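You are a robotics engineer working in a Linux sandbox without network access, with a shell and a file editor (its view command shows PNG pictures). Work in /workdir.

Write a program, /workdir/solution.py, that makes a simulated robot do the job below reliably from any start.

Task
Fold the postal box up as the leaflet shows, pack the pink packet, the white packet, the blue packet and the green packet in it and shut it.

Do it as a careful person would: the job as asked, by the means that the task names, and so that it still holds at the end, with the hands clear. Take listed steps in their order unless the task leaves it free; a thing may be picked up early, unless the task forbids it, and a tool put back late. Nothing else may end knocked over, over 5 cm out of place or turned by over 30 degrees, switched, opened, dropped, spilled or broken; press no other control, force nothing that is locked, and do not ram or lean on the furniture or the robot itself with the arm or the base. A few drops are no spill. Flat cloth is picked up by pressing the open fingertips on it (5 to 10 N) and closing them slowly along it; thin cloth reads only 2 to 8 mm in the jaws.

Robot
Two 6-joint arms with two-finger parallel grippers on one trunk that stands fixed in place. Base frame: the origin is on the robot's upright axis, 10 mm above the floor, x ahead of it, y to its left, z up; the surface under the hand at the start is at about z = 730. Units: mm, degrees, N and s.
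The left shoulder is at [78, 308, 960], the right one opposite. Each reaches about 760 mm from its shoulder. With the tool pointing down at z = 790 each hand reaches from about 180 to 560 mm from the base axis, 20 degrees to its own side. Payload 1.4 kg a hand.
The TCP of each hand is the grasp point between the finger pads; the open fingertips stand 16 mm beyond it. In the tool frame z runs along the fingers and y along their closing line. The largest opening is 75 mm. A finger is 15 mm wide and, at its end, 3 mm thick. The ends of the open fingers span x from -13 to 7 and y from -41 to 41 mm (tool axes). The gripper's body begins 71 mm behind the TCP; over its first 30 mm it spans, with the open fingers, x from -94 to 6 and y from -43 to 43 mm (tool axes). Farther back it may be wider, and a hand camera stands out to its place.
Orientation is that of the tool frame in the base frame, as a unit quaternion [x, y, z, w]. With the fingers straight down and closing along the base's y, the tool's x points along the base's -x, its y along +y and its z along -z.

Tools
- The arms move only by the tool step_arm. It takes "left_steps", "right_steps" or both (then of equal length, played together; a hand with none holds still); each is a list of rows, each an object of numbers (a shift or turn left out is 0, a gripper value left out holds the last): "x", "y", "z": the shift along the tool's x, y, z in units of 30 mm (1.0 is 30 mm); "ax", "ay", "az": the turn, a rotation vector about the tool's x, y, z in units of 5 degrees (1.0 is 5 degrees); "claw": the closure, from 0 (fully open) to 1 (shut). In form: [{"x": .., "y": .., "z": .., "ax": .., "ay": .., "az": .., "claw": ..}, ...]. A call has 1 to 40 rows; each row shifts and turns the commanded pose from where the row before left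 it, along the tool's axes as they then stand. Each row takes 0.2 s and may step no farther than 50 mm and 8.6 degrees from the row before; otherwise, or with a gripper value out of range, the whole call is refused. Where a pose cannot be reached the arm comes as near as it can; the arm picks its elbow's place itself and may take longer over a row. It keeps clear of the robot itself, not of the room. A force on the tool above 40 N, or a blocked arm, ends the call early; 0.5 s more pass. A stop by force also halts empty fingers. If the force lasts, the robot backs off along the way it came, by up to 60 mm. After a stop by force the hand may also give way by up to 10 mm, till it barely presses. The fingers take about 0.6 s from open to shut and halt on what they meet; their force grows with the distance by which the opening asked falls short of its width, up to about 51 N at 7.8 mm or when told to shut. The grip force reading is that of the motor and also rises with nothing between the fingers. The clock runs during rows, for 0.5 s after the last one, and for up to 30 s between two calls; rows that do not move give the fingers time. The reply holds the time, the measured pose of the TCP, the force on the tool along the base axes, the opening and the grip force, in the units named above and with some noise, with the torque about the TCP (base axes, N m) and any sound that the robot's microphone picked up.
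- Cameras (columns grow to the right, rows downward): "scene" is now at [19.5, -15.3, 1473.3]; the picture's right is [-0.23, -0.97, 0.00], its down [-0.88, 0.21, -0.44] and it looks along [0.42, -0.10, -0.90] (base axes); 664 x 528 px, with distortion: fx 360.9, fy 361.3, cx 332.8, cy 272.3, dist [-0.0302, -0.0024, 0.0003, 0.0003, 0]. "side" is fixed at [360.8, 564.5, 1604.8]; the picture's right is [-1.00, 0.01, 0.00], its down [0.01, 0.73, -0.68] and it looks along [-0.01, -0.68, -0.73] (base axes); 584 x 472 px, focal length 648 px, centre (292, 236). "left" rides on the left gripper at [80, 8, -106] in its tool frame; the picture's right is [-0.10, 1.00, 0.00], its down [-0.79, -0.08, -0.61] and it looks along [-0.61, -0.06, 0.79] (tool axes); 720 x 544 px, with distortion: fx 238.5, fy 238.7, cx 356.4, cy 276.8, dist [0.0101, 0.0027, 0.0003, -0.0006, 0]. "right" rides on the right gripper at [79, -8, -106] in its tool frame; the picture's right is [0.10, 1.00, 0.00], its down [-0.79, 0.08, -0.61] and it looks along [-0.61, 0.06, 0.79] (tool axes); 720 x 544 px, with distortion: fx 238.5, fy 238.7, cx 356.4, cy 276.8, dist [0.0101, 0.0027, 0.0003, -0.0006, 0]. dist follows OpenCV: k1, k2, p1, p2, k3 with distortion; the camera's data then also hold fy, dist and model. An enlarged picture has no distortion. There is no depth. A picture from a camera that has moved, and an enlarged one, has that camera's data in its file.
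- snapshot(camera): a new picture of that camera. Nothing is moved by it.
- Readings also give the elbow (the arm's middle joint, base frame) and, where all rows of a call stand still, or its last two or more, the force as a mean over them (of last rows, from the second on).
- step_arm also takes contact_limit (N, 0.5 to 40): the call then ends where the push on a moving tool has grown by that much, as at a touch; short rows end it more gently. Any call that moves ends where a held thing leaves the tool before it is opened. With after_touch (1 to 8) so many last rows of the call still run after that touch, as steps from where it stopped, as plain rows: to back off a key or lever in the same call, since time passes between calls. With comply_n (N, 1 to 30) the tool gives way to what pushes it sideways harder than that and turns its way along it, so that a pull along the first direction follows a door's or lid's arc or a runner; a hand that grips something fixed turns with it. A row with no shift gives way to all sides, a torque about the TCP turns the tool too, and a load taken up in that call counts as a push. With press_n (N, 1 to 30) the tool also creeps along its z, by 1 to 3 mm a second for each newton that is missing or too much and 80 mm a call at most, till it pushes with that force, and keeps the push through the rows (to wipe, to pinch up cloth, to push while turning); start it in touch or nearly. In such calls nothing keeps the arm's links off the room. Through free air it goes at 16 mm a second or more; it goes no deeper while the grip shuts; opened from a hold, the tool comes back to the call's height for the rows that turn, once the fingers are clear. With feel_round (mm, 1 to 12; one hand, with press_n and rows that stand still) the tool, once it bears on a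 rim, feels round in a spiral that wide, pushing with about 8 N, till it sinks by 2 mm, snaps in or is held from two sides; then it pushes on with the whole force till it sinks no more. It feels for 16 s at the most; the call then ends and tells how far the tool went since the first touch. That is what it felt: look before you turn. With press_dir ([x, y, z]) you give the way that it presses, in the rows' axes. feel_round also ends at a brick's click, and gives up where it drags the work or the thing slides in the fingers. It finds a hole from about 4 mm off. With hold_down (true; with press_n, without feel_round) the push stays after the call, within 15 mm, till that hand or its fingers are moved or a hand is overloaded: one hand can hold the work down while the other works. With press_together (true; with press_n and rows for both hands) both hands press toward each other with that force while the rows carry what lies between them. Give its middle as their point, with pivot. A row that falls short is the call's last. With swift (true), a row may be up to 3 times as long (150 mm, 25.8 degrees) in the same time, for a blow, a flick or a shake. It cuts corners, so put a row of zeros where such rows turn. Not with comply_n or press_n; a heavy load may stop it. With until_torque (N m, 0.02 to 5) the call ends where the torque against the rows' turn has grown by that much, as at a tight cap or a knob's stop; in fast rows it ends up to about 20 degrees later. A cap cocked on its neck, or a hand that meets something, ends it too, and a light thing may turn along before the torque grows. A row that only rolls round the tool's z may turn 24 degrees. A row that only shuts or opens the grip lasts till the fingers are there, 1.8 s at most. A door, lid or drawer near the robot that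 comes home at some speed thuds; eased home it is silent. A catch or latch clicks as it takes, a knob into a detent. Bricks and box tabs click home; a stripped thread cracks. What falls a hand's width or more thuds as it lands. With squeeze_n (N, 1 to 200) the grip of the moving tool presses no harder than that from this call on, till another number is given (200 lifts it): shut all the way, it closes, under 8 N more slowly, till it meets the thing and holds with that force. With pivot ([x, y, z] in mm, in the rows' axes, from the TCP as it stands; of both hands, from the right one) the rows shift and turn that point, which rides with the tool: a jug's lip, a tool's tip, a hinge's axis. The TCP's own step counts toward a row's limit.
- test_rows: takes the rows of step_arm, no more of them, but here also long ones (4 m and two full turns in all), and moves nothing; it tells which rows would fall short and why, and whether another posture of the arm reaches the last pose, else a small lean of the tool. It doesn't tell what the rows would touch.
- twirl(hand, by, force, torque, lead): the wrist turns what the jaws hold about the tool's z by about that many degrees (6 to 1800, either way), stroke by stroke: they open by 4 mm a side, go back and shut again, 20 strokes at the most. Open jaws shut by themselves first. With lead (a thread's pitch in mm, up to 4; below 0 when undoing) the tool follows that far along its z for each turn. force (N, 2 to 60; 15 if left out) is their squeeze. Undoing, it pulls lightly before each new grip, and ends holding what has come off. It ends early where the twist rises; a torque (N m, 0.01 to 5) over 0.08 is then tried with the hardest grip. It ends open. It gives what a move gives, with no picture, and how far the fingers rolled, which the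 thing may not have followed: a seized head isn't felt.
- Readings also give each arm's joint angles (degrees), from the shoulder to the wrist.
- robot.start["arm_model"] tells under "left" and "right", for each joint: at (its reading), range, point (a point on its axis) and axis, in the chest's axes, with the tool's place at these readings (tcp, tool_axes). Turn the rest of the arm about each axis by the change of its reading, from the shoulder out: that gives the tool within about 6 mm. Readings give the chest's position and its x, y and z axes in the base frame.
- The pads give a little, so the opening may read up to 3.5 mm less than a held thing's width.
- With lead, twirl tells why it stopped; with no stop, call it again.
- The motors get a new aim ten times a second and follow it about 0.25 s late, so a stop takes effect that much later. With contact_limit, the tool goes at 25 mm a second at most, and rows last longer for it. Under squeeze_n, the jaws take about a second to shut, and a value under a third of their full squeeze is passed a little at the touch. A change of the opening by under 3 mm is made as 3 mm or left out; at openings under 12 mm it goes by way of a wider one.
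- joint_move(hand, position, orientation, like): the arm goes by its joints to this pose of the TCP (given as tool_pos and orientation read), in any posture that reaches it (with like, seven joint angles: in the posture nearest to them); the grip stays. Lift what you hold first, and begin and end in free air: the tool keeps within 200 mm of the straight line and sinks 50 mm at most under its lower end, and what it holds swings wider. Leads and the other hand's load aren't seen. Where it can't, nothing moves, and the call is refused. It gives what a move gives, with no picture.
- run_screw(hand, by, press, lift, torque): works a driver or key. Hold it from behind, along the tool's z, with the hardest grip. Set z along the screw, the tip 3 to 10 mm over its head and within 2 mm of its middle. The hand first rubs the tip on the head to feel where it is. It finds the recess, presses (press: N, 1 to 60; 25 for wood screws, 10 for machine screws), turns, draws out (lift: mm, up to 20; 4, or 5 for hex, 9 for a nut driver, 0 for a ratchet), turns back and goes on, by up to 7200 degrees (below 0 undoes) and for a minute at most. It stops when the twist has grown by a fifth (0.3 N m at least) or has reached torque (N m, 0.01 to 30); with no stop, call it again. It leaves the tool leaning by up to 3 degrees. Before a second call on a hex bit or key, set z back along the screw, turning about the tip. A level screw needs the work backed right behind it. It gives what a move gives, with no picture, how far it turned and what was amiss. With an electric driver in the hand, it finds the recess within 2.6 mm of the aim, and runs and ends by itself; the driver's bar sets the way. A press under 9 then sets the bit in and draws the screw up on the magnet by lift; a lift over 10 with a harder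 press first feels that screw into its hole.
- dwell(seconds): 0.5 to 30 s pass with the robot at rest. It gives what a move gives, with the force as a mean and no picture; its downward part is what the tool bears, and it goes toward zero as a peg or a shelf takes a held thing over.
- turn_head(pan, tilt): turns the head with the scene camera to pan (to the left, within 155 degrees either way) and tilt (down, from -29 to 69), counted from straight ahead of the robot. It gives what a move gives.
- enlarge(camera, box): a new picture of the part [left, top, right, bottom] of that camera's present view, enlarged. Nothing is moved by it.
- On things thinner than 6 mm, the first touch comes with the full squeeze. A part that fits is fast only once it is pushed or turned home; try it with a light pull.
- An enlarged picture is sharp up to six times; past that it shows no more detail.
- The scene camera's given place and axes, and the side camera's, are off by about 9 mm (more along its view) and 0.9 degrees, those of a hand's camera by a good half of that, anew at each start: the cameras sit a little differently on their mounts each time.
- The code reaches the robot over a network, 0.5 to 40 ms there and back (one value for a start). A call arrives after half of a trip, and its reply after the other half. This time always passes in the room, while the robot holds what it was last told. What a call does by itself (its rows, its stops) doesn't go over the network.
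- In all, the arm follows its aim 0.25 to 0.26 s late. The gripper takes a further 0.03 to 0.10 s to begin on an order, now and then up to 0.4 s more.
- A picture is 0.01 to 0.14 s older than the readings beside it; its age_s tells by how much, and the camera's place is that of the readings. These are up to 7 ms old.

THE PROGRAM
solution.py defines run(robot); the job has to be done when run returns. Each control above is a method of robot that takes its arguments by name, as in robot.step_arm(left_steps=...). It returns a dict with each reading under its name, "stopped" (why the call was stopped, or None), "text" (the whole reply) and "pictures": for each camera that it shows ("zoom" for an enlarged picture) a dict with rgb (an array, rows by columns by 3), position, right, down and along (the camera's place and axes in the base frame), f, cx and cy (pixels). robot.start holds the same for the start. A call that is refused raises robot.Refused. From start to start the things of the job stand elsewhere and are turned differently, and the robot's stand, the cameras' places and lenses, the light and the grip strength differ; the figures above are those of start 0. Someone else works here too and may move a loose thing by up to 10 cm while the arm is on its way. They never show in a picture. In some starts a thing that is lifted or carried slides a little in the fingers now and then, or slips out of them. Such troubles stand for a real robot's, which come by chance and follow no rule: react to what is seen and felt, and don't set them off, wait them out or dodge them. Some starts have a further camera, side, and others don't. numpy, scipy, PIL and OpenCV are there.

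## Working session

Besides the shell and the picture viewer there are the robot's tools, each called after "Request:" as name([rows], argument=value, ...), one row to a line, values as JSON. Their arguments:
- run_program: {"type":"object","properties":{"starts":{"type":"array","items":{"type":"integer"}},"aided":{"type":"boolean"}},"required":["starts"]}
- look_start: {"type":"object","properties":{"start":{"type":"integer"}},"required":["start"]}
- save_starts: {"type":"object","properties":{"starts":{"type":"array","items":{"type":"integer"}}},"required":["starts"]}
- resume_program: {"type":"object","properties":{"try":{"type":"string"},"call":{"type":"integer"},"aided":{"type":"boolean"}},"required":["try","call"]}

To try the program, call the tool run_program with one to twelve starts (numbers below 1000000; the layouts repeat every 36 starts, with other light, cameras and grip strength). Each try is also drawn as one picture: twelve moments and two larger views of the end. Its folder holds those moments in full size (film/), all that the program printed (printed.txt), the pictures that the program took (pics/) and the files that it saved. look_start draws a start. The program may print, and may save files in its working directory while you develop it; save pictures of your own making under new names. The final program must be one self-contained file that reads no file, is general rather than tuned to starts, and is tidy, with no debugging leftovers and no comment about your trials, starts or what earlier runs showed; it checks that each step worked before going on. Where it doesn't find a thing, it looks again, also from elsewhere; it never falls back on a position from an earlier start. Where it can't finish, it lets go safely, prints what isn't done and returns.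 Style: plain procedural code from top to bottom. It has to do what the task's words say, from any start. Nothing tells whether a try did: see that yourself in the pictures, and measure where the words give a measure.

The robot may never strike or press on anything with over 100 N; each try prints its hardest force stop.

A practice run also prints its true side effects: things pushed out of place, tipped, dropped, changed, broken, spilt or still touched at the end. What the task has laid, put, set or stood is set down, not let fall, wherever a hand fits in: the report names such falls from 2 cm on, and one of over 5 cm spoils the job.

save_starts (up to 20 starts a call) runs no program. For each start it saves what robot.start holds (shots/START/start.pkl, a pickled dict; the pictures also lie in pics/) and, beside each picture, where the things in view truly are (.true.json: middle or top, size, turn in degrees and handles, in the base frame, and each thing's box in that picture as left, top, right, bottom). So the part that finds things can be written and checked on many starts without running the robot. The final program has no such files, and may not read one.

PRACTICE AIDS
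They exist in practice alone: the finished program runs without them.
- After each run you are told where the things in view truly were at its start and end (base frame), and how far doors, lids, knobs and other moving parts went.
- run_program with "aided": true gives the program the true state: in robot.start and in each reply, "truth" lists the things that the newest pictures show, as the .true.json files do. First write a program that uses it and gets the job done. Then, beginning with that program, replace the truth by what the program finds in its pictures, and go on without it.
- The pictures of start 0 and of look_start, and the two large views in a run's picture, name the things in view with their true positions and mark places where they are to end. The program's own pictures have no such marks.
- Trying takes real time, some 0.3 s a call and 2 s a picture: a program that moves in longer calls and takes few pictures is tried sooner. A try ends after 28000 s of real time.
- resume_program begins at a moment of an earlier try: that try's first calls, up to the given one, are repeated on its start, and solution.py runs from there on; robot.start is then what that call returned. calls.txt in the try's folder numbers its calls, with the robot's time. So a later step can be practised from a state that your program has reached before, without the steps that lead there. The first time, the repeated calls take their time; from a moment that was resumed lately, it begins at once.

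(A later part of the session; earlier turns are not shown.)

```bash
cd /workdir; cat src/f_start.py src/k_job.py
```

```text
# ---------------------------------------------------------------- getting to know the place

def wake(robot):
    """Take the first readings and swing both arms up and out of the scene camera's view."""
    start = robot.start
    S.clear()
    S.update(robot=robot, pictures=start["pictures"], q={}, width={}, unsure=set(), shunned=[], packets={}, obstacles=[], folds=dict.fromkeys(CREASES, 0.0),
             table_z=735.0, cal=dict.fromkeys(SIDE, CAL_MEAN), aim={hand: read_tcp(start, hand) for hand in SIDE})
    S["mount"] = {hand: inv(S["aim"][hand]) @ stated_pose(start["pictures"][hand]) for hand in SIDE}
    take_readings(start)
    S["want"] = dict(S["q"])
    for hand in SIDE:
        raised = np.r_[S["q"][hand][0], PARKED[1:]]
        follow(hand, np.vstack([joint_line(S["q"][hand], raised, 4)[1:], joint_line(raised, PARKED, 4)[1:]]))
    robot.turn_head(pan=0, tilt=62)


# The robot's shoulder plate hides the table from the scene camera up to about this x.
HIDDEN_UP_TO = 200


def scene_picture():
    return S["robot"].snapshot(camera="scene")["pictures"]["scene"]


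def camera_pose(camera):
    return S["scene"] if camera == "scene" else hand_camera(camera, S["q"][camera])


def box_picture():
    """An enlarged picture of the part of the scene camera's view that holds the box."""
    whole = S["pictures"]["scene"]
    height, width = whole["rgb"].shape[:2]
    points = np.maximum(outline_at(S["box"])[0], (HIDDEN_UP_TO, -np.inf, 0))
    pixels = np.clip(to_pixels(whole, carry(inv(S["scene"]), points)), 0, (width, height))
    half = np.array([width, height]) / 2 * np.clip(((np.ptp(pixels, axis=0) + 44) / (width, height)).max(), 0.2, 0.95)
    middle = np.clip((pixels.min(0) + pixels.max(0)) / 2, half + 1, (width - 2, height - 2) - half)
    return S["robot"].enlarge(camera="scene", box=np.r_[middle - half, middle + half].astype(int).tolist())["pictures"]["zoom"]


def find_blank():
    """Find the flat blank. It also tells how high over the table the scene camera is, and how it is tilted."""
    for pan in (0, -20, 20):
        S["robot"].turn_head(pan=pan, tilt=62)
        picture = scene_picture()
        stated = stated_pose(picture)
        S["scene"], S["box"] = shift(0, 0, -S["table_z"]) @ stated, EYE
        S["box"], agreement = search_box(picture, colour_maps(picture),
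                                         grid(np.arange(200, 700, 40), np.arange(-480, 481, 40), np.arange(0, 360, 15)))
        log("blank", agreement * 100)
        if agreement > 0.35:
            view, _ = fit_view(box_picture(), inv(S["scene"]) @ S["box"], (24, 16, 10, 6, 4, 3))
            scene = turn(2, flat_numbers(stated @ view)[2]) @ inv(view)
            S["table_z"] = stated[2, 3] - scene[2, 3]
            scene[:2, 3] = stated[:2, 3]
            S["scene"], S["box"] = scene, scene @ view
            return
    raise GiveUp("the flat box is not in sight")


def find_leaflet():
    """Where a parked arm may hide the leaflet, the arms swing aside for another look."""
    finds = []
    for swing in (PARKED[0], -100, 10):
        for hand in SIDE:
            follow(hand, joint_line(S["want"][hand], np.r_[swing, PARKED[1:]], 4)[1:])
        picture = scene_picture()
        finds.append(search_leaflet(picture, colour_maps(picture)))
        log("leaflet", flat_numbers(finds[-1][0]), finds[-1][1] * 100)
        if finds[-1][1] > 1.1:
            break
    park(*SIDE)
    return max(finds, key=lambda find: find[1])[0]


def map_table(leaflet, picture):
    """Find the table's edge, and whatever else is in the way on the table."""
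    maps = colour_maps(picture)
    S["obstacles"] = [(leaflet @ turn(0, 60) @ shift(0, 152, -60), (210, 152, 60))]
    cells, view = MAP.reshape(-1, 3), inv(S["scene"])
    thin = cv2.dilate(cv2.morphologyEx(maps["light"], cv2.MORPH_BLACKHAT, np.ones((7, 7))), np.ones((3, 3))) > 0.2
    green = ndimage.binary_opening(sample(maps["table"] * ~thin, to_pixels(picture, carry(view, MAP))) > 0.5)
    # The line of sight to each cell, as a string of balls.
    sights = np.insert(cells + (S["scene"][:3, 3] - cells) * np.r_[0, 0.02, 0.1:0.8:0.05][:, None, None], 3, 18, -1)
    work = np.any([block_gaps(sights[:2], *block).min(0) < 0 for block in work_blocks().values()], 0).reshape(green.shape)
    hidden = np.any([ball_gaps(sights[2:], robot_balls(hand, S["q"][hand], 75)[:BODY + 8]).min(0) < 15 for hand in SIDE]
                    + [block_gaps(sights, *trunk_blocks()[0]).min(0) < 0], 0).reshape(green.shape)
    parts, _ = ndimage.label(green | work)
    free = (parts == np.bincount(parts[work]).argmax()) & green | (block_gaps(np.insert(MAP, 3, 40, -1), *work_blocks()["floor"]) < 0)
    table = cv2.fillConvexPoly(np.zeros(free.shape, np.uint8), cv2.convexHull(cv2.findNonZero(np.uint8(free))), 1) > 0
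    S["table"] = 10 * (ndimage.distance_transform_edt(table) - ndimage.distance_transform_edt(~table))
    things = (S["table"] > 25) & ~(green | work | hidden)
    things |= (block_gaps(sights[0], leaflet @ shift(0, 97, 0), (192, 79, 1)) < 0).reshape(free.shape)
    S["clear"] = 10 * ndimage.distance_transform_edt(~things)


def view_poses(hand):
    """Joint angles from which a hand's camera sees the blank: as unlike each other as can be."""
    rng = np.random.default_rng(0)
    middle = S["box"][:3, 3]
    toward = np.degrees(np.arctan2(*(middle - foot(hand)[:3, 3])[1::-1]))
    lean, roll, spin, x, y, far = rng.uniform((-45, -40, -100, -130, -150, 180), (25, 40, 100, 130, 150, 290), (1200, 6)).T
    lies = turn(2, toward) @ turn(1, lean) @ turn(0, roll) @ turn(2, spin) @ turn(1, 180)
    tips = shift(middle + np.c_[x, y, 0 * x]) @ lies @ shift(np.outer(far, (0.3, 0, -0.95)) - (80, 0, -122))
    qs = tip_joints(hand, tips[(lies[:, 2] @ (0.3, 0, -0.95, 0) > 0.6) & (tips[:, 2, 3] > 55)])
    qs = qs[(joint_room(qs) > 5) & (qs[:, 2] > 40)]
    qs = qs[spare_room(robot_balls(hand, qs, 0), work_blocks()) > 40]
    chosen = [PARKED]
    for _ in range(min(11, len(qs))):
        chosen.append(qs[cdist(qs, chosen, "seuclidean", V=qs.var(0) + 1).min(1).argmax()])
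    return sorted(chosen[1:], key=lambda q: q[5])


def calibrate(hand):
    """Learn where an arm's fingertips truly are from how its camera sees the blank's rim."""
    sights = []
    set_jaws(hand, 0)
    for q in view_poses(hand):
        if find_way(hand, q) is None:
            continue
        travel(hand, q)
        take_readings(S["robot"].dwell(seconds=0.5))
        picture = S["robot"].snapshot(camera=hand)["pictures"][hand]
        view, traced = fit_view(picture, inv(hand_camera(hand, S["q"][hand])) @ S["box"])
        before = S["cal"][hand]
        sights.append((S["q"][hand], picture, traced, pose_stack(S["box"], S["folds"])))
        if len(traced[0]) < 70 or (rms := fit_arm(hand, sights)) > 0.6:
            S["cal"][hand] = before
            sights.pop()
    park(hand)
    log("cal", hand, len(sights), locals().get("rms", 0) * 100)
    return len(sights) >= 6


# ---------------------------------------------------------------- keeping track of the work

def plausible(folds):
    """What hardly shows follows from the rest: the strip on top of the front wall takes its usual share of its
    two creases' sum, and the front wall only stands upright when it is locked over the ears."""
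    if folds["front"] > 78:
        return {**folds, **LOCKED, "front": folds["front"]}
    both = np.clip(folds["top"] + folds["inner"], 0, 125)
    top = np.interp(both, (0, 22, 62, 85, 180), (0, 2, 45, 52, 78))
    return {**folds, "top": top, "inner": both - top}


def fit_box(picture, maps, moved):
    """Seek the moved creases' angles over their whole range, and refine the other folds and the box's place."""
    card, edges = maps["card"] - maps["table"] - maps["white"], edge_map(picture, maps)
    view, expected = inv(S["scene"]) @ S["box"], S["folds"]
    best = {"x": 0.0, "y": 0.0, "yaw": 0.0, **expected}

    def misfit(values, names):
        state = plausible({**best, **dict(zip(names, values))})
        surprise = np.log1p(np.square([state[name] - angle for name, angle in expected.items()]) / 25).sum()
        return 3 * surprise - likeness(picture, card, edges, pose_stack(view @ flat_pose(state["x"], state["y"], state["yaw"]), state))

    def seek(bounds, crowd, rounds):
        start = [np.clip(best[name], low + 0.01, high - 0.01) for name, (low, high) in bounds.items()]
        found = differential_evolution(misfit, list(bounds.values()), (list(bounds),), "randtobest1bin", rounds, crowd, tol=0,
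                                       mutation=(0.4, 0.9), recombination=0.9, seed=0, polish=False, x0=start)
        best.update(zip(bounds, found.x))
        return found.x - start

    def near(**spreads):
        return {name: (best[name] - spread, best[name] + spread) for name, spread in spreads.items()}

    for far in (20, 8, 5):
        seek(near(x=far, y=far / 2, yaw=far / 6), 5, 13)
        for name, angle in expected.items():
            if angle > 3 and name not in (*moved, "top"):
                best[name] = min(angle + np.arange(-15, 16, 1.5), key=lambda value: misfit([value], [name]))
        if moved:
            seek({name: np.subtract((0, 115), best["top"]) if name == "inner" else (0, 96 if "ear" in name else 112) for name in moved}, 30, 2 + 3 * min(len(moved), 2) ** 2)
        if norm(seek(near(x=6, y=3, yaw=1, **dict.fromkeys(moved, 12)), 4, 10 + 8 * len(moved))[:2]) < 1.5:
            break
    S["folds"] = plausible({name: max(best[name], 0) for name in expected})
    shift_box(S["box"] @ flat_pose(best["x"], best["y"], best["yaw"]))


def look(*moved):
    """Park the arms, and measure where the box stands and how far the named creases are folded.
    A box that is not where it was left is sought in the whole view."""
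    park(*SIDE)
    for far in (60, 120, 200):
        picture = box_picture()
        true_look(picture, moved, [])
        maps = colour_maps(picture)
        shift_box(search_box(picture, maps, flat_numbers(S["box"]) + grid((-20, 0, 20), (-20, 0, 20), (-6, 0, 6)))[0])
        fit_box(picture, maps, moved)
        in_sight = np.mean(outline_at(S["box"])[0, :, 0] > HIDDEN_UP_TO)
        agreement = search_box(picture, maps, flat_numbers(S["box"])[None])[1] / max(in_sight, 0.45)
        after_look(agreement, 1)
        if agreement > 0.7:
            return
        picture = scene_picture()
        around = grid(np.arange(-far, far + 1, 20), np.arange(-far, far + 1, 20), np.arange(-40, 41, 10))
        shift_box(search_box(picture, colour_maps(picture), flat_numbers(S["box"]) + around)[0])
    if agreement < 0.35:
        raise GiveUp("the box is not to be made out")


def spot_packets(camera, names, least=0.5):
    """Note where a camera sees the named packets. Gives those that it misses."""
    picture = S["robot"].snapshot(camera=camera)["pictures"][camera]
    maps = colour_maps(picture)
    finds = {name: search_packet(picture, camera_pose(camera), maps, name) for name in names}
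    S["packets"].update({name: pose for name, (pose, agreement) in finds.items() if agreement > least})
    if any(a < 0.6 for _, a in finds.values()): log("faint", camera, *[f"{n} {100 * a:.0f}" for n, (_, a) in finds.items() if a < 0.6])
    return [name for name in names if finds[name][1] <= least]


def look_at_packets():
    """A packet that is hidden from the scene camera, and was not laid in the box, is sought with the hands' cameras."""
    park(*SIDE)
    missed = [name for name in spot_packets("scene", PACKETS) if name not in S["packets"] or not is_packed(name)]
    for hand in SIDE:
        for q in view_poses(hand)[::2] if missed else ():
            if missed and find_way(hand, q):
                travel(hand, q)
                missed = spot_packets("scene", spot_packets(hand, missed))
        park(hand)
    if lost := set(missed) - set(S["packets"]):
        raise GiveUp(f"the {min(lost)} packet is not in sight")
# ---------------------------------------------------------------- the job, step by step

def springs_back_to(bent):
    """About where a crease comes to rest after it was bent that far."""
    return max(0.6 * (bent - 13), 0)


def survey(robot):
    """The arms are measured against the blank, so all is done again if that was moved meanwhile."""
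    wake(robot)
    for _ in range(3):
        S["cal"] = dict.fromkeys(SIDE, CAL_MEAN)
        find_blank()
        if robot.start.get("truth") is not None: S.pop("T", 0); S["T"] = S["box"] @ inv(gather([])[1])
        spot_packets("scene", PACKETS)
        map_table(find_leaflet(), scene_picture())
        measured = all(calibrate(hand) for hand in SIDE)
        view, _ = fit_view(box_picture(), inv(S["scene"]) @ S["box"], (24, 16, 10, 6, 4, 3))
        moved = flat_numbers(inv(S["box"]) @ S["scene"] @ view)
        log("moved", moved * 10)
        if measured and norm(moved * (1, 1, 3)) < 3:
            return look_at_packets()
    raise GiveUp("the hands' cameras cannot be matched with the flat box")


def with_less_roll(make, roll):
    """As long as the box cannot be towed, moves in which the hand rolls less have to do where the full ones are out of reach."""
    return [{**move, "cost": move["cost"] + 2 * less} for less in ((0,) if standing_walls() else (0, 9, 17)) for move in make(roll - less)]


def fold_up(name, least, wanted):
    """Lift a panel off the table and over-bend it until it stays at about the wanted angle."""
    misses = 0
    while (now := S["folds"][name]) < least:
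        if now < 29 + 5 * (misses % 3):
            moves = with_less_roll(partial(lift_moves, name, (-1.6, -1.2, -2.6)[misses % 3]), 44)
            lift(move := {**arrange(lambda: choose(moves)), "seat": misses % 2 and now < 10})
            S["folds"][name] = 0.75 * now + 18
        else:
            moves = with_less_roll(partial(nip_moves, name, min(wanted / 0.6 + 18 + 6 * misses, 150 if "side" in name else 175)), 36)
            nip(move := {**arrange(lambda: choose(moves)), "linger": 6 * ("side" in name and now > 45)})
            S["folds"][name] = max(springs_back_to(move["folds"][name].max() - 9), now)
        look(name)
        misses = 0 if S["folds"][name] > now + 8 else misses + 1
        least -= 1.5 * (now > 45 and misses > 0)
        if misses > 1:
            S["shunned"].append((move["hand"], move["path"][2]))
        if misses > 10:
            raise GiveUp(f"the {name} does not stay up")


def fold_ear(name):
    """The ear's side gives way to the push, inward at first and a little outward later."""
    side = PANELS[name][0]
    for end in (148, 152, 156, 160, 160, 160):
        if S["folds"][name] > 69:
            return
        angles = np.linspace(S["folds"][name], end, 10)
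        leans = np.interp(angles, (45, 100, 150), (15, 0, -3)) * np.clip((angles - angles[0]) / 20, 0, 1)
        outs, up = np.interp(angles, (45, 130), (44, 37)), np.sign(crease_frame(name)[2, 0])
        moves = push_moves(name, {name: angles, side: S["folds"][side] + leans}, crease_moment(name, angles) / outs,
                           [(-2 * up, outs), (6 * up, outs)], (0, 0.5))
        holds = floor_holds(grid((-170, -50, 50, 120), (-40, 40)), 12)
        push(arrange(lambda: choose(moves, holds)))
        S["folds"][name] = springs_back_to(end - 5)
        look(name)
    raise GiveUp(f"the {name} does not stay in")


def square_sides():
    """A side that leans out holds its ears too high. A grip from above stands it up again."""
    for name in ("left side", "right side"):
        if S["folds"][name] < 76:
            tow(arrange(lambda: choose(tow_moves([name], [EYE])), 10))
            look(name)


def fold_sides():
    """The side that is easier to reach comes first; the box can then be towed by it."""
    ratings = {name: (choose(with_less_roll(partial(lift_moves, name, -1.6), 44)) or {"score": -99})["score"] for name in ("right side", "left side")}
    for name in sorted(ratings, key=ratings.get, reverse=True):
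        fold_up(name, 81, 85)


def fold_front():
    """Each round does what the three creases call for next, until both tabs were heard to click and the wall stands."""
    holds = floor_holds(grid((-55, -25), (-40, 0, 40)), 18)
    for _ in range(S.get("tries", 10)):
        front, top, inner = (S["folds"][name] for name in ("front", "top", "inner"))
        if front < 60:
            square_sides()
        if front < 30 and top + inner < 55:
            fold_up("inner", 12 - 2 * front - top, 18)
            moves = raise_moves()
            push(arrange(lambda: choose(moves, holds), 10))
            S["folds"].update(front=56, top=max(top, 4), inner=max(inner, 24))
        elif top + inner < 55:
            moves = crease_moves()
            lead_panel(arrange(lambda: choose(moves, holds), 15))
            S["folds"].update(front=48, top=55, inner=15)
        else:
            moves = roll_moves() if front < 78 else front_moves([(68, z, 0, 40, 0, 0, 90, 90, 90) for z in (85, 14)])
            down = roll_front(arrange(lambda: choose(moves, holds), 15))
            S["folds"].update(LOCKED if down else {"front": 51, "top": 52, "inner": 40})
        look("front", "inner")
        if S["folds"]["front"] > 82 and S["clicks"] < 2:
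            take_hold(hold := choose(rail_holds(18)))
            log("rail", hold and here(hold["hand"]), S["robot"].folds.get("top"))
            leave_hold(hold)
            look("front", "inner")
        if S["folds"]["front"] > 82 and S["clicks"] >= 2:
            return
    if S["folds"]["front"] < 82:
        raise GiveUp("the front wall's tabs do not lock")


def fold_lid_parts():
    """The wings and the flap are creased while the lid still lies flat, where it can be pressed on."""
    fold_up("flap", 50, 58)
    for name in ("right wing", "left wing"):
        fold_up(name, 86, 95)


def fold_back():
    """The lid is hoisted until a fingertip has room under it, and then pushed up."""
    holds = floor_holds(grid((0, 20, 45), (-30, 0, 30)), 14, {"back": 90, "lid": 18})
    for tries in range(7):
        for name in ("left back ear", "right back ear"):
            fold_ear(name)
        if S["folds"]["back"] > 20 - tries:
            return
        if carry(crease_frame("lid"), (0, 155, 0))[2] < 38 - 2 * tries:
            moves = hoist_moves(42)
            lead_panel(arrange(lambda: choose(moves, holds), 15))
            S["folds"].update(back=9, lid=7)
        else:
            moves = back_moves()
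            push(arrange(lambda: choose(moves, holds), 0))
            S["folds"]["back"] = 27
        look("back", "lid")
    raise GiveUp("the back wall does not come up")


def pack(name):
    """A packet that no hand can take where it lies is drawn nearer first."""
    for _ in range(10):
        look_at_packets()
        if is_packed(name):
            return
        try:
            carry_packet(arrange(lambda: choose(carry_moves(name, free_slots(name))), 5, name))
        except GiveUp:
            draw_packet(arrange(lambda: choose(draw_moves(name)), 5, name))
    raise GiveUp(f"the {name} packet is not in the box")


def shut_lid():
    for _ in range(S.get("tries", 4)):
        swings = swing_moves(), stop_holds(1, {"back": 90, "lid": 62})
        tucks = tuck_moves(), stop_holds(-1, {"back": 90, "lid": 70})
        shut(arrange(lambda: plan_shutting(swings, tucks), 5))
        look("back", "lid", "flap")
        if S["folds"]["back"] + S["folds"]["lid"] > 174:
            return
    raise GiveUp("the lid does not stay shut")


def let_go():
    """Open the hands, and take them up and away."""
    for hand in SIDE:
        try:
            set_jaws(hand, min(S["width"][hand] + 20, 75))
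            if tip_pose(hand)[2, 3] < 120:
                slide(hand, shift(0, 0, 60) @ tip_pose(hand), 8)
            park(hand)
        except (GiveUp, S["robot"].Refused) as trouble:
            print(f"The {hand} arm stays where it is: {trouble}")


def list_steps():
    return [("fold the sides up", fold_sides),
            *[(f"fold the {name} in", partial(fold_ear, name)) for name in ("left front ear", "right front ear", "left back ear", "right back ear")],
            ("roll the front wall over the ears", fold_front),
            ("fold the lid's flap and wings", fold_lid_parts),
            ("fold the back wall up", fold_back),
            *[(f"pack the {name} packet", partial(pack, name)) for name in PACKETS],
            ("shut the lid", shut_lid)]


def run(robot):
    steps = list_steps()
    try:
        survey(robot)
        while steps:
            S["shunned"] = []
            steps[0][1]()
            del steps[0]
        print("The box is folded, packed and shut.")
    except (GiveUp, robot.Refused) as trouble:
        let_go()
        print(f"Stopped because {trouble}. Not done: " + ", ".join(words for words, _ in steps) + ".")
```

```bash
cd /workdir; sed -n 1,270p src/h_fold.py
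```

```text
# ---------------------------------------------------------------- folding

def pointing(heading, lean=0.0):
    """Fingers down, camera toward heading, leaning by lean within the fingers' own plane (positive:
    the camera rises). The lower corner of the fingertips lies at the origin."""
    return turn(2, heading) @ turn(1, -lean) @ turn(0, 180) @ shift(np.interp(lean, (-4, 4), (-6, 4)), 0, 0)


def floor_holds(places, press=16.0, folds=None):
    """Ways to hold the box down with the shut fingertips on flat card."""
    holds = []
    for hand, (x, y), heading, lean, roll in product(SIDE, places, range(0, 360, 30), (-40, -20, 0, 20), (-35, -18, 0, 18, 35)):
        tip = shift(x, y, CARD) @ turn(2, heading) @ turn(0, roll) @ pointing(0, lean)
        holds.append(make_move(hand, [shift(0, 0, 65) @ tip, shift(0, 0, 8) @ tip, tip, tip], 0,
                               ("table", "floor", "back", "lid"), np.hypot(lean + 10, roll) * press / 60,
                               [(0, 0, 0)] * 3 + [(0, 0, -press)], folds=folds))
    return holds


def stop_holds(end, folds):
    """Ways to set the shut fingertips against the front (end = 1) or back (-1) wall, from outside."""
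    holds = []
    for hand, y, lie in product(SIDE, (0, -25, 25), LIES):
        if end * lie[0, 2] < -0.4:
            edges = carry(lie, FINGER_EDGES)
            off = -(end * edges[edges[:, 2] < 14, 0]).min()
            tip = shift(end * (93.1 + off), y, 36) @ lie
            holds.append(make_move(hand, [shift(45 * end, 0, 45) @ tip, shift(12 * end, 0, 0) @ tip, tip, tip], 0, LID,
                                   off + abs(y) / 4, [(0, 0, 0)] * 3 + [(-0.4 * end, 0, 0)], folds=folds, lead=0.0))
    return holds


def take_hold(hold):
    if hold:
        begin_move(hold)
        for i, step in ((1, 12), (2, 2.5), (3, 4)):
            if not go_through(hold, i, i, step):
                break


def leave_hold(hold):
    if hold:
        slide(hold["hand"], tip_pose(hold["hand"]))
        slide(hold["hand"], S["box"] @ hold["tips"][0], 10)


def wall_grips(name, angle, places=(0, -45, 45), leans=(-35, -20, -5, 10), out=22):
    """Fingertip pose and cost of each way to hold a panel from above at that angle."""
    return [(crease_frame(name, {name: angle}) @ shift(along, out, 3.4 * (name == "front")) @ turn(0, -90)
             @ pointing(heading, lean), abs(lean + 5) / 4 + abs(along) / 15)
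            for along, heading, lean in product(places, (0, 180), leans)]


def tow_moves(names, way):
    """Take a standing wall, which brings it upright, and lead the box through the poses of way (counted from where it is)."""
    boxes = np.array([EYE, EYE, *way, way[-1]])
    lifts = shift(np.outer([55, *[0] * (len(boxes) - 2), 55], (0, 0, 1)))
    return [make_move(hand, lifts @ boxes @ grip, np.interp(S["folds"][name], (58, 85), (75, 36)), FRONT + tuple(names), cost,
                      boxes=boxes, name=name)
            for hand in SIDE for name in names for grip, cost in wall_grips(name, 91)]


def tow(move):
    hand, last = move["hand"], len(move["tips"]) - 1
    park(OTHER[hand])
    begin_move(move)
    if go_through(move, 1, 1, 8):
        set_jaws(hand, 0, squeeze_n=25)
        go_through(move, 2, last - 1, 5, jaws=0)
    set_jaws(hand, 36, squeeze_n=200)
    slide(hand, shift(0, 0, 55) @ tip_pose(hand))
    shift_box(S["box"] @ move["boxes"][-1])
    S["folds"][move["name"]] = min(S["folds"][move["name"]] + 12, max(S["folds"][move["name"]], 80))


def panel_length(name):
    """How far a panel stands out from its crease, without tabs."""
    return carry(inv(CREASES[name]), np.insert(PANELS[name][3], 2, 0, 1))[:, 1].max() - 2.9 * (name == "inner")


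def span_moves(name, inside, rows, press):
    """Moves in which one fingertip bears on the flat card, inside mm from a crease, and the other finger works
    the panel from outside. A row: roll of the hand about that fingertip, opening, and the panel's angle."""
    rolls, widths, angles = np.array([rows[0]] * 3 + rows + [rows[-1]], float).T
    crease = crease_frame(name, {name: 0})
    aside = max(inside + panel_length(name) * np.cos(np.radians(angles[0])) - 63, 0)
    lifts = shift([(0, aside, 60), (0, aside, 10), *[(0, 0, 0)] * len(rows), (0, aside, 5), (0, aside, 55)])
    spans = lifts @ turn(0, rolls) @ shift(np.outer(widths / 2, (0, 1, 0)))
    forces = [(0, 0, 0)] * 3 + [(0, 0, -press)] * (len(rows) - 1) + [(0, 0, 0)] * 2
    moves = []
    for hand, along, heading, lean in product(SIDE, (0, -25, 25), (0, 180), (-30, -18, -8, -1, 16, 30)):
        bearing, lie = crease @ shift(along, -inside, CARD / 2), pointing(heading, lean)
        moves.append(make_move(hand, bearing @ spans @ lie, widths, ("table", PANELS[name][0], name, "front"),
                               abs(lean) / 4 + abs(along) / 15, forces, finger=0.8 * np.cos(np.radians(heading)),
                               folds={name: angles}, bearing=bearing, lie=lie, rolls=rolls))
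    return moves


def lift_moves(name, dip=-2.0, roll=44):
    """Close the jaws on the edge of a panel that lies low, the outer finger dipping to it, and roll the hand inward."""
    start, length = S["folds"][name], panel_length(name)
    across = length * np.cos(np.radians(start))
    inside = 61 - across if start > 10 else 4 if name == "inner" else 12
    span = inside + across
    rows = [(dip, 75, start), (dip, span, start), (roll / 2, span - 5, start + 0.8 * roll), (roll, across, start + 12 + roll),
            (0, span + 8, start + 20)]
    return span_moves(name, inside, rows, 26 if start < 12 else 20)


def nip_moves(name, end, most_roll=36):
    """Nip a standing panel down toward the card that it hangs on."""
    start, length = S["folds"][name], panel_length(name)
    inside, out = min(length + 9, 72 - length * np.cos(np.radians(start))), 0.62 * length
    angles = np.linspace(start, min(end, np.interp(inside - length, (-12, 0, 6), (120, 150, 180))), 10)
    edge, tip = ((r - 1.5j) * np.exp(1j * np.radians(angles)) + inside - 1.5j for r in (length, out))
    rolls = np.radians(np.clip(np.degrees(np.angle(tip)), -2, np.clip(0.8 * (angles - 55), -2, most_roll)))
    widths = np.maximum((tip * np.exp(-1j * rolls)).real, (edge * np.exp(-1j * rolls)).real)
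    rows = list(zip(np.degrees(rolls), widths, angles))
    rest = max(start, 0.6 * (angles[-1] - 13))
    return span_moves(name, inside, [(rows[0][0], 75, start)] + rows + [(0.7 * most_roll, 40, rest + 30), (15, 72, rest)], 17)


def land(move):
    """Set the fingertips down on their place and press. Where they come down amiss, do it again."""
    hand, goal = move["hand"], S["box"] @ move["tips"][2]
    begin_move(move)
    move.update(offset=np.zeros(3), stage=(move["rolls"][0], 75, 0, 0.8))
    for _ in range(4):
        slide(hand, shift(move["offset"]) @ S["box"] @ move["tips"][1], 12)
        slide(hand, shift(move["offset"] + [(0, 0, 7), (0, 0, -4)]) @ goal, 2.5)
        miss = (tip_pose(hand) - goal)[:3, 3] * (1, 1, 0)
        log("land", S["box"][:3, :3].T @ (tip_pose(hand) - goal)[:3, 3])
        if norm(miss) < 4:
            break
        move["offset"] -= 0.7 * miss
    forces = np.outer((0.1, 0.25, 0.45, 0.7, 1), S["box"][:3, :3] @ move["forces"][3])
    return follow(hand, [tip_joints(hand, shift(move["offset"]) @ goal)] * 5, forces,
                  (0, move.get("finger", 0) * move["widths"][3] / 2, 0))


def span_to(move, stages, rows=3, **options):
    """Roll the hand about its bearing fingertip, and shift it to suit the opening.
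    A stage: roll, opening, inward push, and how far the load lies toward that fingertip (1) or the other (-1)."""
    hand, bearing = move["hand"], shift(move["offset"]) @ S["box"] @ move["bearing"]
    stages = np.vstack([move["stage"], stages])
    move["stage"] = stages[-1]
    roll, width, inward, share = np.vstack([np.linspace(a, b, rows + 1)[1:] for a, b in zip(stages, stages[1:])]).T
    halves = np.outer(width, (0, 0.5, 0))
    path = tip_joints(hand, bearing @ turn(0, roll) @ shift(halves) @ move["lie"])
    forces = move["forces"][3] - np.outer(inward, bearing[:3, 1])
    ok = np.isfinite(path).all() and follow(hand, path, forces, halves * np.c_[share] * np.sign(move["finger"]), **options)
    spantrace(move, roll[-1], width[-1])
    return ok


def leave_span(move):
    """Let the panel spring back while the fingertip still bears on the card, then rise."""
    hand = move["hand"]
    span_to(move, (move["rolls"][-1], move["widths"][-1], 0, 1), 8, jaws=(S["width"][hand], move["widths"][-1]), squeeze_n=200)
    follow(hand, np.linspace(aimed_joints(hand), S["q"][hand], 4)[1:])
    slide(hand, S["box"] @ move["tips"][-2:], 8)


def lift(move):
    """Only a light grip keeps the edge on the fingertip. The jaws are not told to shut,
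    or the inner finger would slide on across the crease."""
    hand, dip, span, across = move["hand"], move["rolls"][0], move["widths"][4], move["widths"][6]
    log("lift", hand, move["score"])
    park(*SIDE)
    if land(move):
        span_to(move, (dip, span, 1, 0.75), 5, jaws=(75, span - 5), squeeze_n=6 if move["seat"] else 14)
        if move["seat"]:
            span_to(move, (-3, S["width"][hand], 1, -0.8), jaws=across)
        span_to(move, (dip, S["width"][hand], 2.5, 0.7), jaws=across, squeeze_n=14)
        for roll in (1, 6, *np.linspace(15, move["rolls"].max(), 4)):
            stage = roll, S["width"][hand], 2.5, min(1 + roll / 60, 1.2)
            if S["width"][hand] < across - 7 or not span_to(move, stage, 4, jaws=across - min(roll / 2.5, 9)):
                break
    leave_span(move)


def nip(move):
    hand = move["hand"]
    log("nip", hand, move["score"])
    park(*SIDE)
    if land(move):
        for roll, width in zip(move["rolls"][4:-3], move["widths"][4:-3]):
            if not span_to(move, (roll, width, 3, np.interp(width, (25, 40), (0, 0.8))), jaws=(S["width"][hand], width - 1), squeeze_n=20):
                break
        if move["linger"]:
            take_readings(S["robot"].dwell(seconds=move["linger"]))
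    leave_span(move)


def list_finger_edges():
    """Points along the four long edges of the shut fingers."""
    depth = np.r_[0:30:1.5, 30:71:4]
    half = np.interp(depth, (0, 28, 70), (2, 6, 24))
    back = np.interp(depth, (0, 48, 60, 68), (-5, -48, -65, -92))
    return np.vstack([np.c_[x + 0 * depth, y, -depth] for x in (7, back) for y in (half, -half)])


FINGER_EDGES = list_finger_edges()
LIES = np.array([turn(2, toward) @ turn(1, tilt) @ turn(2, spin - toward) @ turn(0, 180)
                 for tilt, every in ((0, 360), (18, 60), (35, 30), (50, 30), (65, 30))
                 for toward in range(0, 360, every) for spin in range(0, 360, 30)])


def crease_moment(name, degrees):
    """Rough moment (N mm) with which a crease resists being bent on to that angle."""
    length = np.ptp(carry(inv(CREASES[name]), np.c_[PANELS[name][3], np.zeros(len(PANELS[name][3]))])[:, 0])
    rest = S["folds"][name]
    return 1.14 * length * np.clip((degrees - rest) / (19 + 0.52 * rest), 0, 1)


def push_moves(name, folds, pushes, spots, shares=(0,), touch=()):
    """Push on a panel's outer face with the shut fingertips while the folds go through the given angles.
    A spot is counted along and out from the crease; the hand turns by a share of what the panel turns."""
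    frames = crease_frame(name, folds)
    count = len(frames)
    corners = carry(inv(CREASES[name]), np.c_[PANELS[name][3], np.zeros(len(PANELS[name][3]))])
    low, high = corners.min(0), corners.max(0)
    forces = np.vstack([np.zeros((2, 3)), np.reshape(pushes, (-1, 1)) * frames[:, :3, 2], np.zeros((2, 3))])
    padded = {key: np.r_[angles[0], angles[0], angles, angles[-1], angles[-1]] for key, angles in folds.items()}
    moves = []
    for share, (along, out) in product(shares, spots):
        spins = [motion(np.r_[0, 0, 0, share * unmotion(frame @ inv(frames[count // 2]))[3:]]) for frame in frames]
        lies = np.array(spins) @ LIES[:, None]
        lies = lies[lies[:, :, 2, 2].max(1) < 0]
        x, y, z = np.moveaxis(np.swapaxes(frames[:, :3, :3], 1, 2) @ lies[..., :3, :3] @ FINGER_EDGES.T, -2, 0)
        out = np.reshape(out, (-1, 1))
        over = (x + along > low[0]) & (x + along < high[0]) & (y + out > low[1]) & (y + out < high[1])
        off = np.where(over, z, 0).max(-1)
        tips = shift((frames @ (along, 0, -CARD / 2, 1))[:, :3] + out * frames[:, :3, 1] - off[..., None] * frames[:, :3, 2]) @ lies
        backward = unit(-frames[0, :3, 2] * (1, 1, frames[0, 2, 2] < 0) - 0.5 * tips[:, 0, :3, 2] * (1, 1, 0))
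        before = shift((12 + 14 * max(frames[0, 2, 2], 0)) * backward) @ tips[:, 0]
        after = shift(-15 * frames[-1, :3, 2]) @ tips[:, -1] @ shift(0, 0, -10)
        tips = np.concatenate([np.stack([shift(0, 0, 25) @ before @ shift(0, 0, -25), before], 1), tips,
                               np.stack([after, shift(0, 0, 30) @ after @ shift(0, 0, -25)], 1)], 1)
        sunk = np.maximum(1.5 - (tips[..., 2, :3] @ FINGER_EDGES.T).min(-1) - tips[..., 2, 3], 0)
        tips[..., 2, 3] += sunk
        across = norm(np.cross(tips[..., :3, 2], forces), axis=-1).max(1)
        costs = 1.5 * off.max(1) + 2 * across + 3 * sunk.max(1) + abs(along - spots[0][0]) / 15
        moves += [make_move(hand, tip, 0, ("table", name, *touch), cost, forces, folds=padded)
                  for tip, cost, worst in zip(tips, costs, off.max(1)) if worst < 18 for hand in SIDE]
    return moves


def bear_through(move, first, last, jaws=None, sinking=None):
    """Play poses one at a time, adding to the aims what the joints were held back by.
    With sinking, the hand keeps whatever height its push has brought it to, and stops once it is that low."""
    hand, hold = move["hand"], move.get("hold")
    braced, misses = np.zeros(3), [0]
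    jaws = np.broadcast_to(move["widths"] if jaws is None else jaws, len(move["tips"]))
    aims = None if S["unsure"] else S["aim"]
    for i in list(range(first, last + 1)) + [last]:
        brace = -0.6 * move["forces"][i] * (1, 1, 0)
        if hold:
            place = S["want"][hold["hand"]]
            yielded = "lead" in hold and norm((tip_pose(hold["hand"]) - tip_pose(hold["hand"], place))[:3, 3]) > 2.5
            if yielded:
                hold["lead"] = np.clip(hold["lead"] + 0.8 * (place - S["q"][hold["hand"]]), -MOST_LEAD, MOST_LEAD)
            if yielded or aims is not S["aim"] or norm(brace - braced) > 0.6 + 0.05 * norm(hold["forces"][-1]):
                braced, aims = brace, S["aim"]
                follow(hold["hand"], [place], S["box"][:3, :3] @ (hold["forces"][-1] + brace), lead=hold.get("lead", 0.0))
        goal = S["box"] @ move["tips"][i]
        if sinking:
            goal[2, 3] = tip_pose(hand)[2, 3]
            if goal[2, 3] < sinking:
                return True
```

```bash
cd /workdir; sed -n 270,520p src/h_fold.py
```

```text
                return True
        if not follow(hand, [tip_joints(hand, goal)], S["box"][:3, :3] @ move["forces"][i], lead=move.get("lead", 0.0), jaws=jaws[i]):
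            return bool(sinking and tip_pose(hand)[2, 3] < sinking)
        if sinking:
            goal[2, 3] = tip_pose(hand)[2, 3]
        move["lead"] = np.clip(move.get("lead", 0.0) + 0.8 * (tip_joints(hand, goal) - S["q"][hand]), -MOST_LEAD, MOST_LEAD)
        trace(move, i)
        misses.append(norm((tip_pose(hand) - goal)[:3, 3]))
        if min(misses[-2:]) > 13 and not sinking:
            return False
    return not sinking


def push(move):
    log("push", move["hand"], move["score"])
    take_hold(move["hold"])
    begin_move(move)
    last = len(move["tips"]) - 3
    done = go_through(move, 1, 1, 10) and bear_through(move, 2, last)
    go_through(move, last + 1, last + 2, 6)
    leave_hold(move["hold"])
    return done


FRONT = ("table", "front", "top", "inner", "left front ear", "right front ear")


def on_inner_wall(front, top, inner, out):
    return carry(crease_frame("inner", {"front": front, "top": top, "inner": inner}), (0, out, -CARD / 2))[[0, 2]]


def raise_moves():
    """Get under the inner wall's edge and push until the front wall stands against the ears."""
    front, top, inner = (S["folds"][name] for name in ("front", "top", "inner"))
    folds = {"front": np.r_[front, np.linspace(front + 7, 95, 9)], "top": top + np.r_[0, 5, [10] * 8], "inner": inner + np.r_[0, 8, [16] * 8]}
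    outs = np.interp(sum(folds.values()), (15, 45, 90), (44, 36, 28))
    return push_moves("inner", folds, np.r_[0, 2, [3.2] * 8], [(0, outs), (-20, outs), (20, outs)], (0, 0.2), FRONT)


def crease_moves():
    """Grip the inner wall and the strip on top as one, and bend the front wall away under them.
    The crease between strip and front wall would otherwise stay straight, and the tabs hang too high."""
    front, slant = S["folds"]["front"], sum(S["folds"][name] for name in ("front", "top", "inner"))
    fronts, slants = np.r_[front, np.linspace(front, 8, 6), 62, 62], np.r_[slant, np.linspace(slant, 124, 6), 124, 124]
    folds = {"front": fronts, "top": slants - fronts, "inner": 0 * fronts}
    carried = crease_frame("top", folds) @ inv(crease_frame("top", {"top": slant - front}))
    forces = ((0, 0, -4) - 6 * crease_frame("front", folds)[:, :3, 2]) * np.c_[[0, 0, 0.8, 1, 0.8, 0.6, 0.6, 0, 0]]
    backs = shift(np.outer([-65, *[0] * 7, -65], (0, 0, 1)))
    return [make_move(hand, carried @ grip @ backs, 44, FRONT, cost, forces, folds=folds, squeeze=34)
            for hand, (grip, cost) in product(SIDE, wall_grips("top", slant - front, (0, -20, 20), (-25, -12, 0, 12), 0))]


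def front_moves(rows):
    """Moves with a finger on either side of the front wall, which end in the poses for seating its tabs and leaving.
    A row: x and z of the inner fingertip, outward tilt of the hand, opening, push along x and z, and the three folds."""
    ending = [(*place, 0, 0, 90, 90, 90) for place in ((80, 8, 0, 15), (86, 15, -17, 15), (51, 20, 0, 75), (51, 115, 0, 75))]
    x, z, tilt, width, fx, fz, front, top, inner = np.array(rows + ending, float).T
    spans = shift(np.c_[x, 0 * x, z]) @ turn(1, tilt) @ shift(np.outer(width, (0.5, 0, 0)))
    return [make_move(hand, shift(0, along, 0) @ spans @ pointing(heading, lean), width, FRONT + ("floor",), abs(lean) / 3 + abs(along) / 8,
                      np.c_[fx, 0 * x, fz], folds={"front": front, "top": top, "inner": inner})
            for hand, along, heading, lean in product(SIDE, (0, -22, 22, -45, 45), (90, -90), (-25, -12, 0, 12))]


def roll_moves():
    """The outer finger stands the front wall up, and the inner one rolls the inner wall over the ears and down behind them.
    Ears that were dragged into the box hold it up; then it is drawn outward to free them, and pressed again."""
    now = np.array([S["folds"][name] for name in ("front", "top", "inner")])
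    over = [(80, 47, 20, 45, 3, 0), (82, 50, 21, 38, 2, 0), (83, 56, 25, 26, 0, 3)]
    pressed = [(84, 62, 34, 12, -2, 8), (86, 62, 42, 3, -2, 12), (88, 60, 48, 0, -1, 15), (90, 58, 54, 0, 0, 17), (90, 58, 58, 0, 0, 19)]
    rocked = [(80, 78, 33, 0, -8, 14), (74, 82, 30, 0, -8, 12), (72, 82, 30, 0, -5, 9), (72, 80, 28, 0, 0, 4), (78, 80, 32, 0, 2, 7),
              (84, 80, 36, 0, 2, 9), (88, 80, 42, 0, 1, 12), (91, 75, 46, 0, 1, 16), (91, 70, 52, 0, 1, 20)]
    closed = [(90, 86, 66, 0, 1, 3), (90, 86, 78, 0, 1, 1), (90, 86, 86, 0, 1, 0)]
    rows = []
    for front, top, inner, tilt, inward, down in over + pressed + rocked + closed:
        x, z = on_inner_wall(front, top, inner, 37)
        tip = (x - 91.6 + 1j * (z - 1.5)) * np.exp(-1j * np.radians(front)) + 1.5j
        slope = np.radians(front + tilt)
        width = tip.imag / np.sin(slope) if front + tilt > 90 else ((48 - tip) * np.exp(1j * slope)).real
        rows.append((x, z, tilt, width, -inward, -down, front, top, inner))
    start, end = on_inner_wall(*now, 36) + (12, 0), np.array(rows[0][:2])
    before = [(*start + (end - start) * (share, np.sin(share * np.pi / 2)) + (up / 2, up), *rows[0][2:4], -3 * share, 0,
               now[0] + share * (80 - now[0]), *now[1:]) for share, up in ((0, 40), (0, 0), (0.35, 0), (0.7, 0))]
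    return front_moves(before + rows)


def seat_tabs(move):
    """With the jaws round the doubled wall, an inward tilt of the hand levers the tabs over their slots.
    The hand then bears down and eases the tilt off, until it slides and takes the inner wall along."""
    hand, (upright, tilted) = move["hand"], S["box"] @ move["tips"][-4:-2]
    go_through(move["hold"], 3, 3)
    set_jaws(hand, 20)
    slide(hand, upright, 4, jaws=15)
    rep("start",hand)
    slide(hand, tilted, 3)
    rep("tilted",hand)
    follow(hand, [S["want"][hand]] * 8, np.outer(np.linspace(0.12, 1, 8), (0, 0, -20)))
    rep("pressed",hand)
    slide(hand, between(tilted, upright, 99, 1)[11], 1, (0, 0, -20))
    log("seat", S["width"][hand], here(hand)[2], S["robot"].folds.get("top"))
    slide(hand, tip_pose(hand))


def roll_front(move):
    """Gives whether the inner wall is down. The hand leaves wide open, or that wall could wedge on its finger."""
    hand, hold, last = move["hand"], move["hold"], len(move["tips"]) - 5
    log("roll", hand, move["score"])
    take_hold(hold)
    begin_move(move)
    down = go_through(move, 1, 1, 10)
    if down and last > 1:
        S["clicks"] = 0
        if down := bear_through(move, 2, 6) and bear_through(move, 7, last - 3, sinking=31):
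            bear_through({**move, "lead": 0.0}, last - 2, last)
    for _ in range(4):
        if down and S["clicks"] < 2:
            seat_tabs(move)
    slide(hand, tip_pose(hand))
    go_through(hold, 3, 3)
    set_jaws(hand, 75)
    slide(hand, S["box"] @ move["tips"][-1 - down:], 8)
    leave_hold(hold)
    return down


def rail_holds(press):
    """Ways to press on the doubled wall's top, with the shut fingertips across it."""
    tips = [(shift(88.5, y, 51) @ turn(0, roll) @ pointing(heading), abs(y) / 4 + abs(roll) / 2)
            for y, heading, roll in product((0, -30, 30), (0, 180, 35, 145, -35, -145), (0, -15, 15))]
    return [make_move(hand, shift(np.outer((50, 8, 0, 0), (0, 0, 1))) @ tip, 0, FRONT, cost, [(0, 0, 0)] * 3 + [(0, 0, -press)])
            for hand, (tip, cost) in product(SIDE, tips)]


def hoist_moves(end):
    """Grip the standing flap and swing the lid with the back wall off the table, keeping both taut."""
    back, lid, flap = (S["folds"][name] for name in ("back", "lid", "flap"))
    backs = np.r_[back, np.linspace(back, end, 6), [0.35 * end] * 2]
    lids = np.maximum(lid, (0, 0, 5, 8, 10, 10, 10, 0, 0))
    moves = []
    for share in (0.6, 0.4, 0.25):
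        flaps = np.r_[(flap - (1 - share) * (backs - back + lids - lid))[:-2], [flap + 4] * 2]
        folds = {"back": backs, "lid": lids, "flap": flaps}
        carried = crease_frame("flap", folds) @ inv(crease_frame("flap"))
        pulls = turn(1, backs + lids)[:, :3, :3] @ (-3.5, 0, 1.8) * np.c_[[0, 0, 0.6, 1, 1, 1, 1, 0, 0]]
        for hand, (grip, cost) in product(SIDE, wall_grips("flap", flap, (0, -30, 30), (-20, -5, 10, 25), 20)):
            tips = carried @ grip
            tips[[0, -1]] = tips[[0, -1]] @ shift(0, 0, -45)
            moves.append(make_move(hand, tips, 36, ("flap",), cost + 40 * (0.6 - share), pulls, folds=folds, squeeze=20))
    return moves


def lead_panel(move):
    """Grip a panel, lead it through the move's poses, and ease it back before letting go."""
    hand = move["hand"]
    log("lead", hand, move["score"])
    park(*SIDE)
    take_hold(move["hold"])
    begin_move(move)
    if go_through(move, 1, 1, 6) and bear_through(move, 1, 1):
        set_jaws(hand, 0, squeeze_n=move["squeeze"])
        bear_through(move, 2, 6, jaws=0)
        go_through(move, 7, 7, 8, jaws=0)
    set_jaws(hand, move["widths"][-1])
    go_through(move, 8, 8, 8)
    leave_hold(move["hold"])


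LID = ("table", "lid", "flap", "back", "front", "top", "inner")


def back_moves():
    """Push the lid from behind until the back wall stands upright."""
    back, lid = S["folds"]["back"], S["folds"]["lid"]
    folds = {"back": np.r_[np.linspace(back, 90, 8), 90], "lid": np.r_[lid, [8] * 7, 15]}
    return push_moves("lid", folds, np.r_[0, [1.5] * 8], [(0, 155), (-40, 155), (40, 155)], (0, 0.3), ("flap",))


def swing_moves():
    """Push the lid up from behind and on until it hangs over the box."""
    back, lid = S["folds"]["back"], S["folds"]["lid"]
    folds = {"back": np.r_[np.linspace(back, 90, 7), [90] * 7], "lid": np.r_[lid, [max(lid, 12)] * 6, np.linspace(20, 62, 7)]}
    outs = np.interp(folds["back"] + folds["lid"], (75, 125), (155, 90))
    return push_moves("lid", folds, np.r_[0, 240 / outs[1:]], [(0, outs), (-25, outs), (25, outs)], (0, 0.2), ("flap",))


def tuck_moves():
    """One fingertip of the open hand holds the lid down while the other bends the flap in behind the front wall.
    A step: the lid's angle, that other fingertip's place along and under the lid, and the push on the lid."""
    steps = [(50, 205, 24, 0), (61, 205, 24, 0), (68, 205, 24, 1.6), (68, 188, 24, 1.6), (68, 180, 24, 1.6), (68, 173, 24, 1.6),
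             (69, 167, 24, 1.6), (73, 167, 24, 2), (77, 167, 23, 2), (80.5, 168, 21, 2), (82, 178, 17, 3), (84, 190, 6, 4),
             (86, 200, -3, 4), (88.5, 210, -6, 4), (89, 210, -6, 4), (89, 210, -6, 0), (60, 210, -6, 0)]
    lid, along, under, down = np.array(steps).T
    flap = np.maximum(np.degrees(np.arctan2(under, along - 174.4)), S["folds"]["flap"])
    frames = crease_frame("lid", {"back": 90, "lid": lid})
    slope = np.arcsin((under + CARD / 2) / 74)
    middles = (frames @ np.c_[0 * lid, along - 37 * np.cos(slope), under - 37 * np.sin(slope), 1 + 0 * lid][..., None])[:, :3, 0]
    spans = shift(middles) @ turn(1, np.degrees(slope) - 90 + np.r_[68, 68, lid[2:-1], 90])
    forces = frames[:, :3, 2] * down[:, None] - frames[:, :3, 1] * (crease_moment("flap", flap) / 27 * (lid < 81))[:, None]
    return [make_move(hand, shift(0, side, 0) @ spans @ pointing(heading, lean), 75, LID, abs(lean) / 3 + abs(side) / 5, forces,
                      folds={"back": 90 + 0 * lid, "lid": np.r_[62, 62, lid[2:-1], 90], "flap": flap})
            for hand, side, heading, lean in product(SIDE, (0, -25, 25), (90, -90), (-25, -12, 0, 12, 25))]


def of_hand(hand, moves):
    return [move for move in moves if move["hand"] == hand]


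def plan_shutting(swings, tucks):
    """The swing for one hand, and with it the tuck for the other, each with the spare hand as a backstop."""
    folds, plans = dict(S["folds"]), []
    for hand in SIDE:
        S["folds"].update(back=90, lid=62)
        tuck = choose(of_hand(OTHER[hand], tucks[0]), tucks[1])
        S["folds"].update(folds)
        swing = tuck and choose(of_hand(hand, swings[0]), swings[1], tuck["balls"][:3])
        if swing:
            plans.append({**swing, "tuck": tuck, "score": min(swing["score"], tuck["score"])})
    return max(plans, key=lambda plan: plan["score"], default=None)


def shut(swing):
    tuck, stop = swing["tuck"], swing["tuck"]["hold"]
    log("shut", swing["hand"], swing["score"])
    take_hold(swing["hold"])
    begin_move(swing)
    swung = go_through(swing, 1, 1, 10) and bear_through(swing, 2, 15)
    leave_hold(swing["hold"])
    if swung:
        S["folds"].update(back=90, lid=62)
        begin_move(tuck)
        bear_through({**tuck, "hold": None}, 1, 2)
    go_through(swing, 16, 17, 8)
    if swung:
        take_hold(stop)
        if bear_through(tuck, 3, 9):
            slide(stop["hand"], tip_pose(stop["hand"]))
            bear_through({**tuck, "hold": None}, 10, 14)
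        go_through(tuck, 15, 16, 5)
        S["folds"].update(lid=90, flap=88)
        leave_hold(stop)
```

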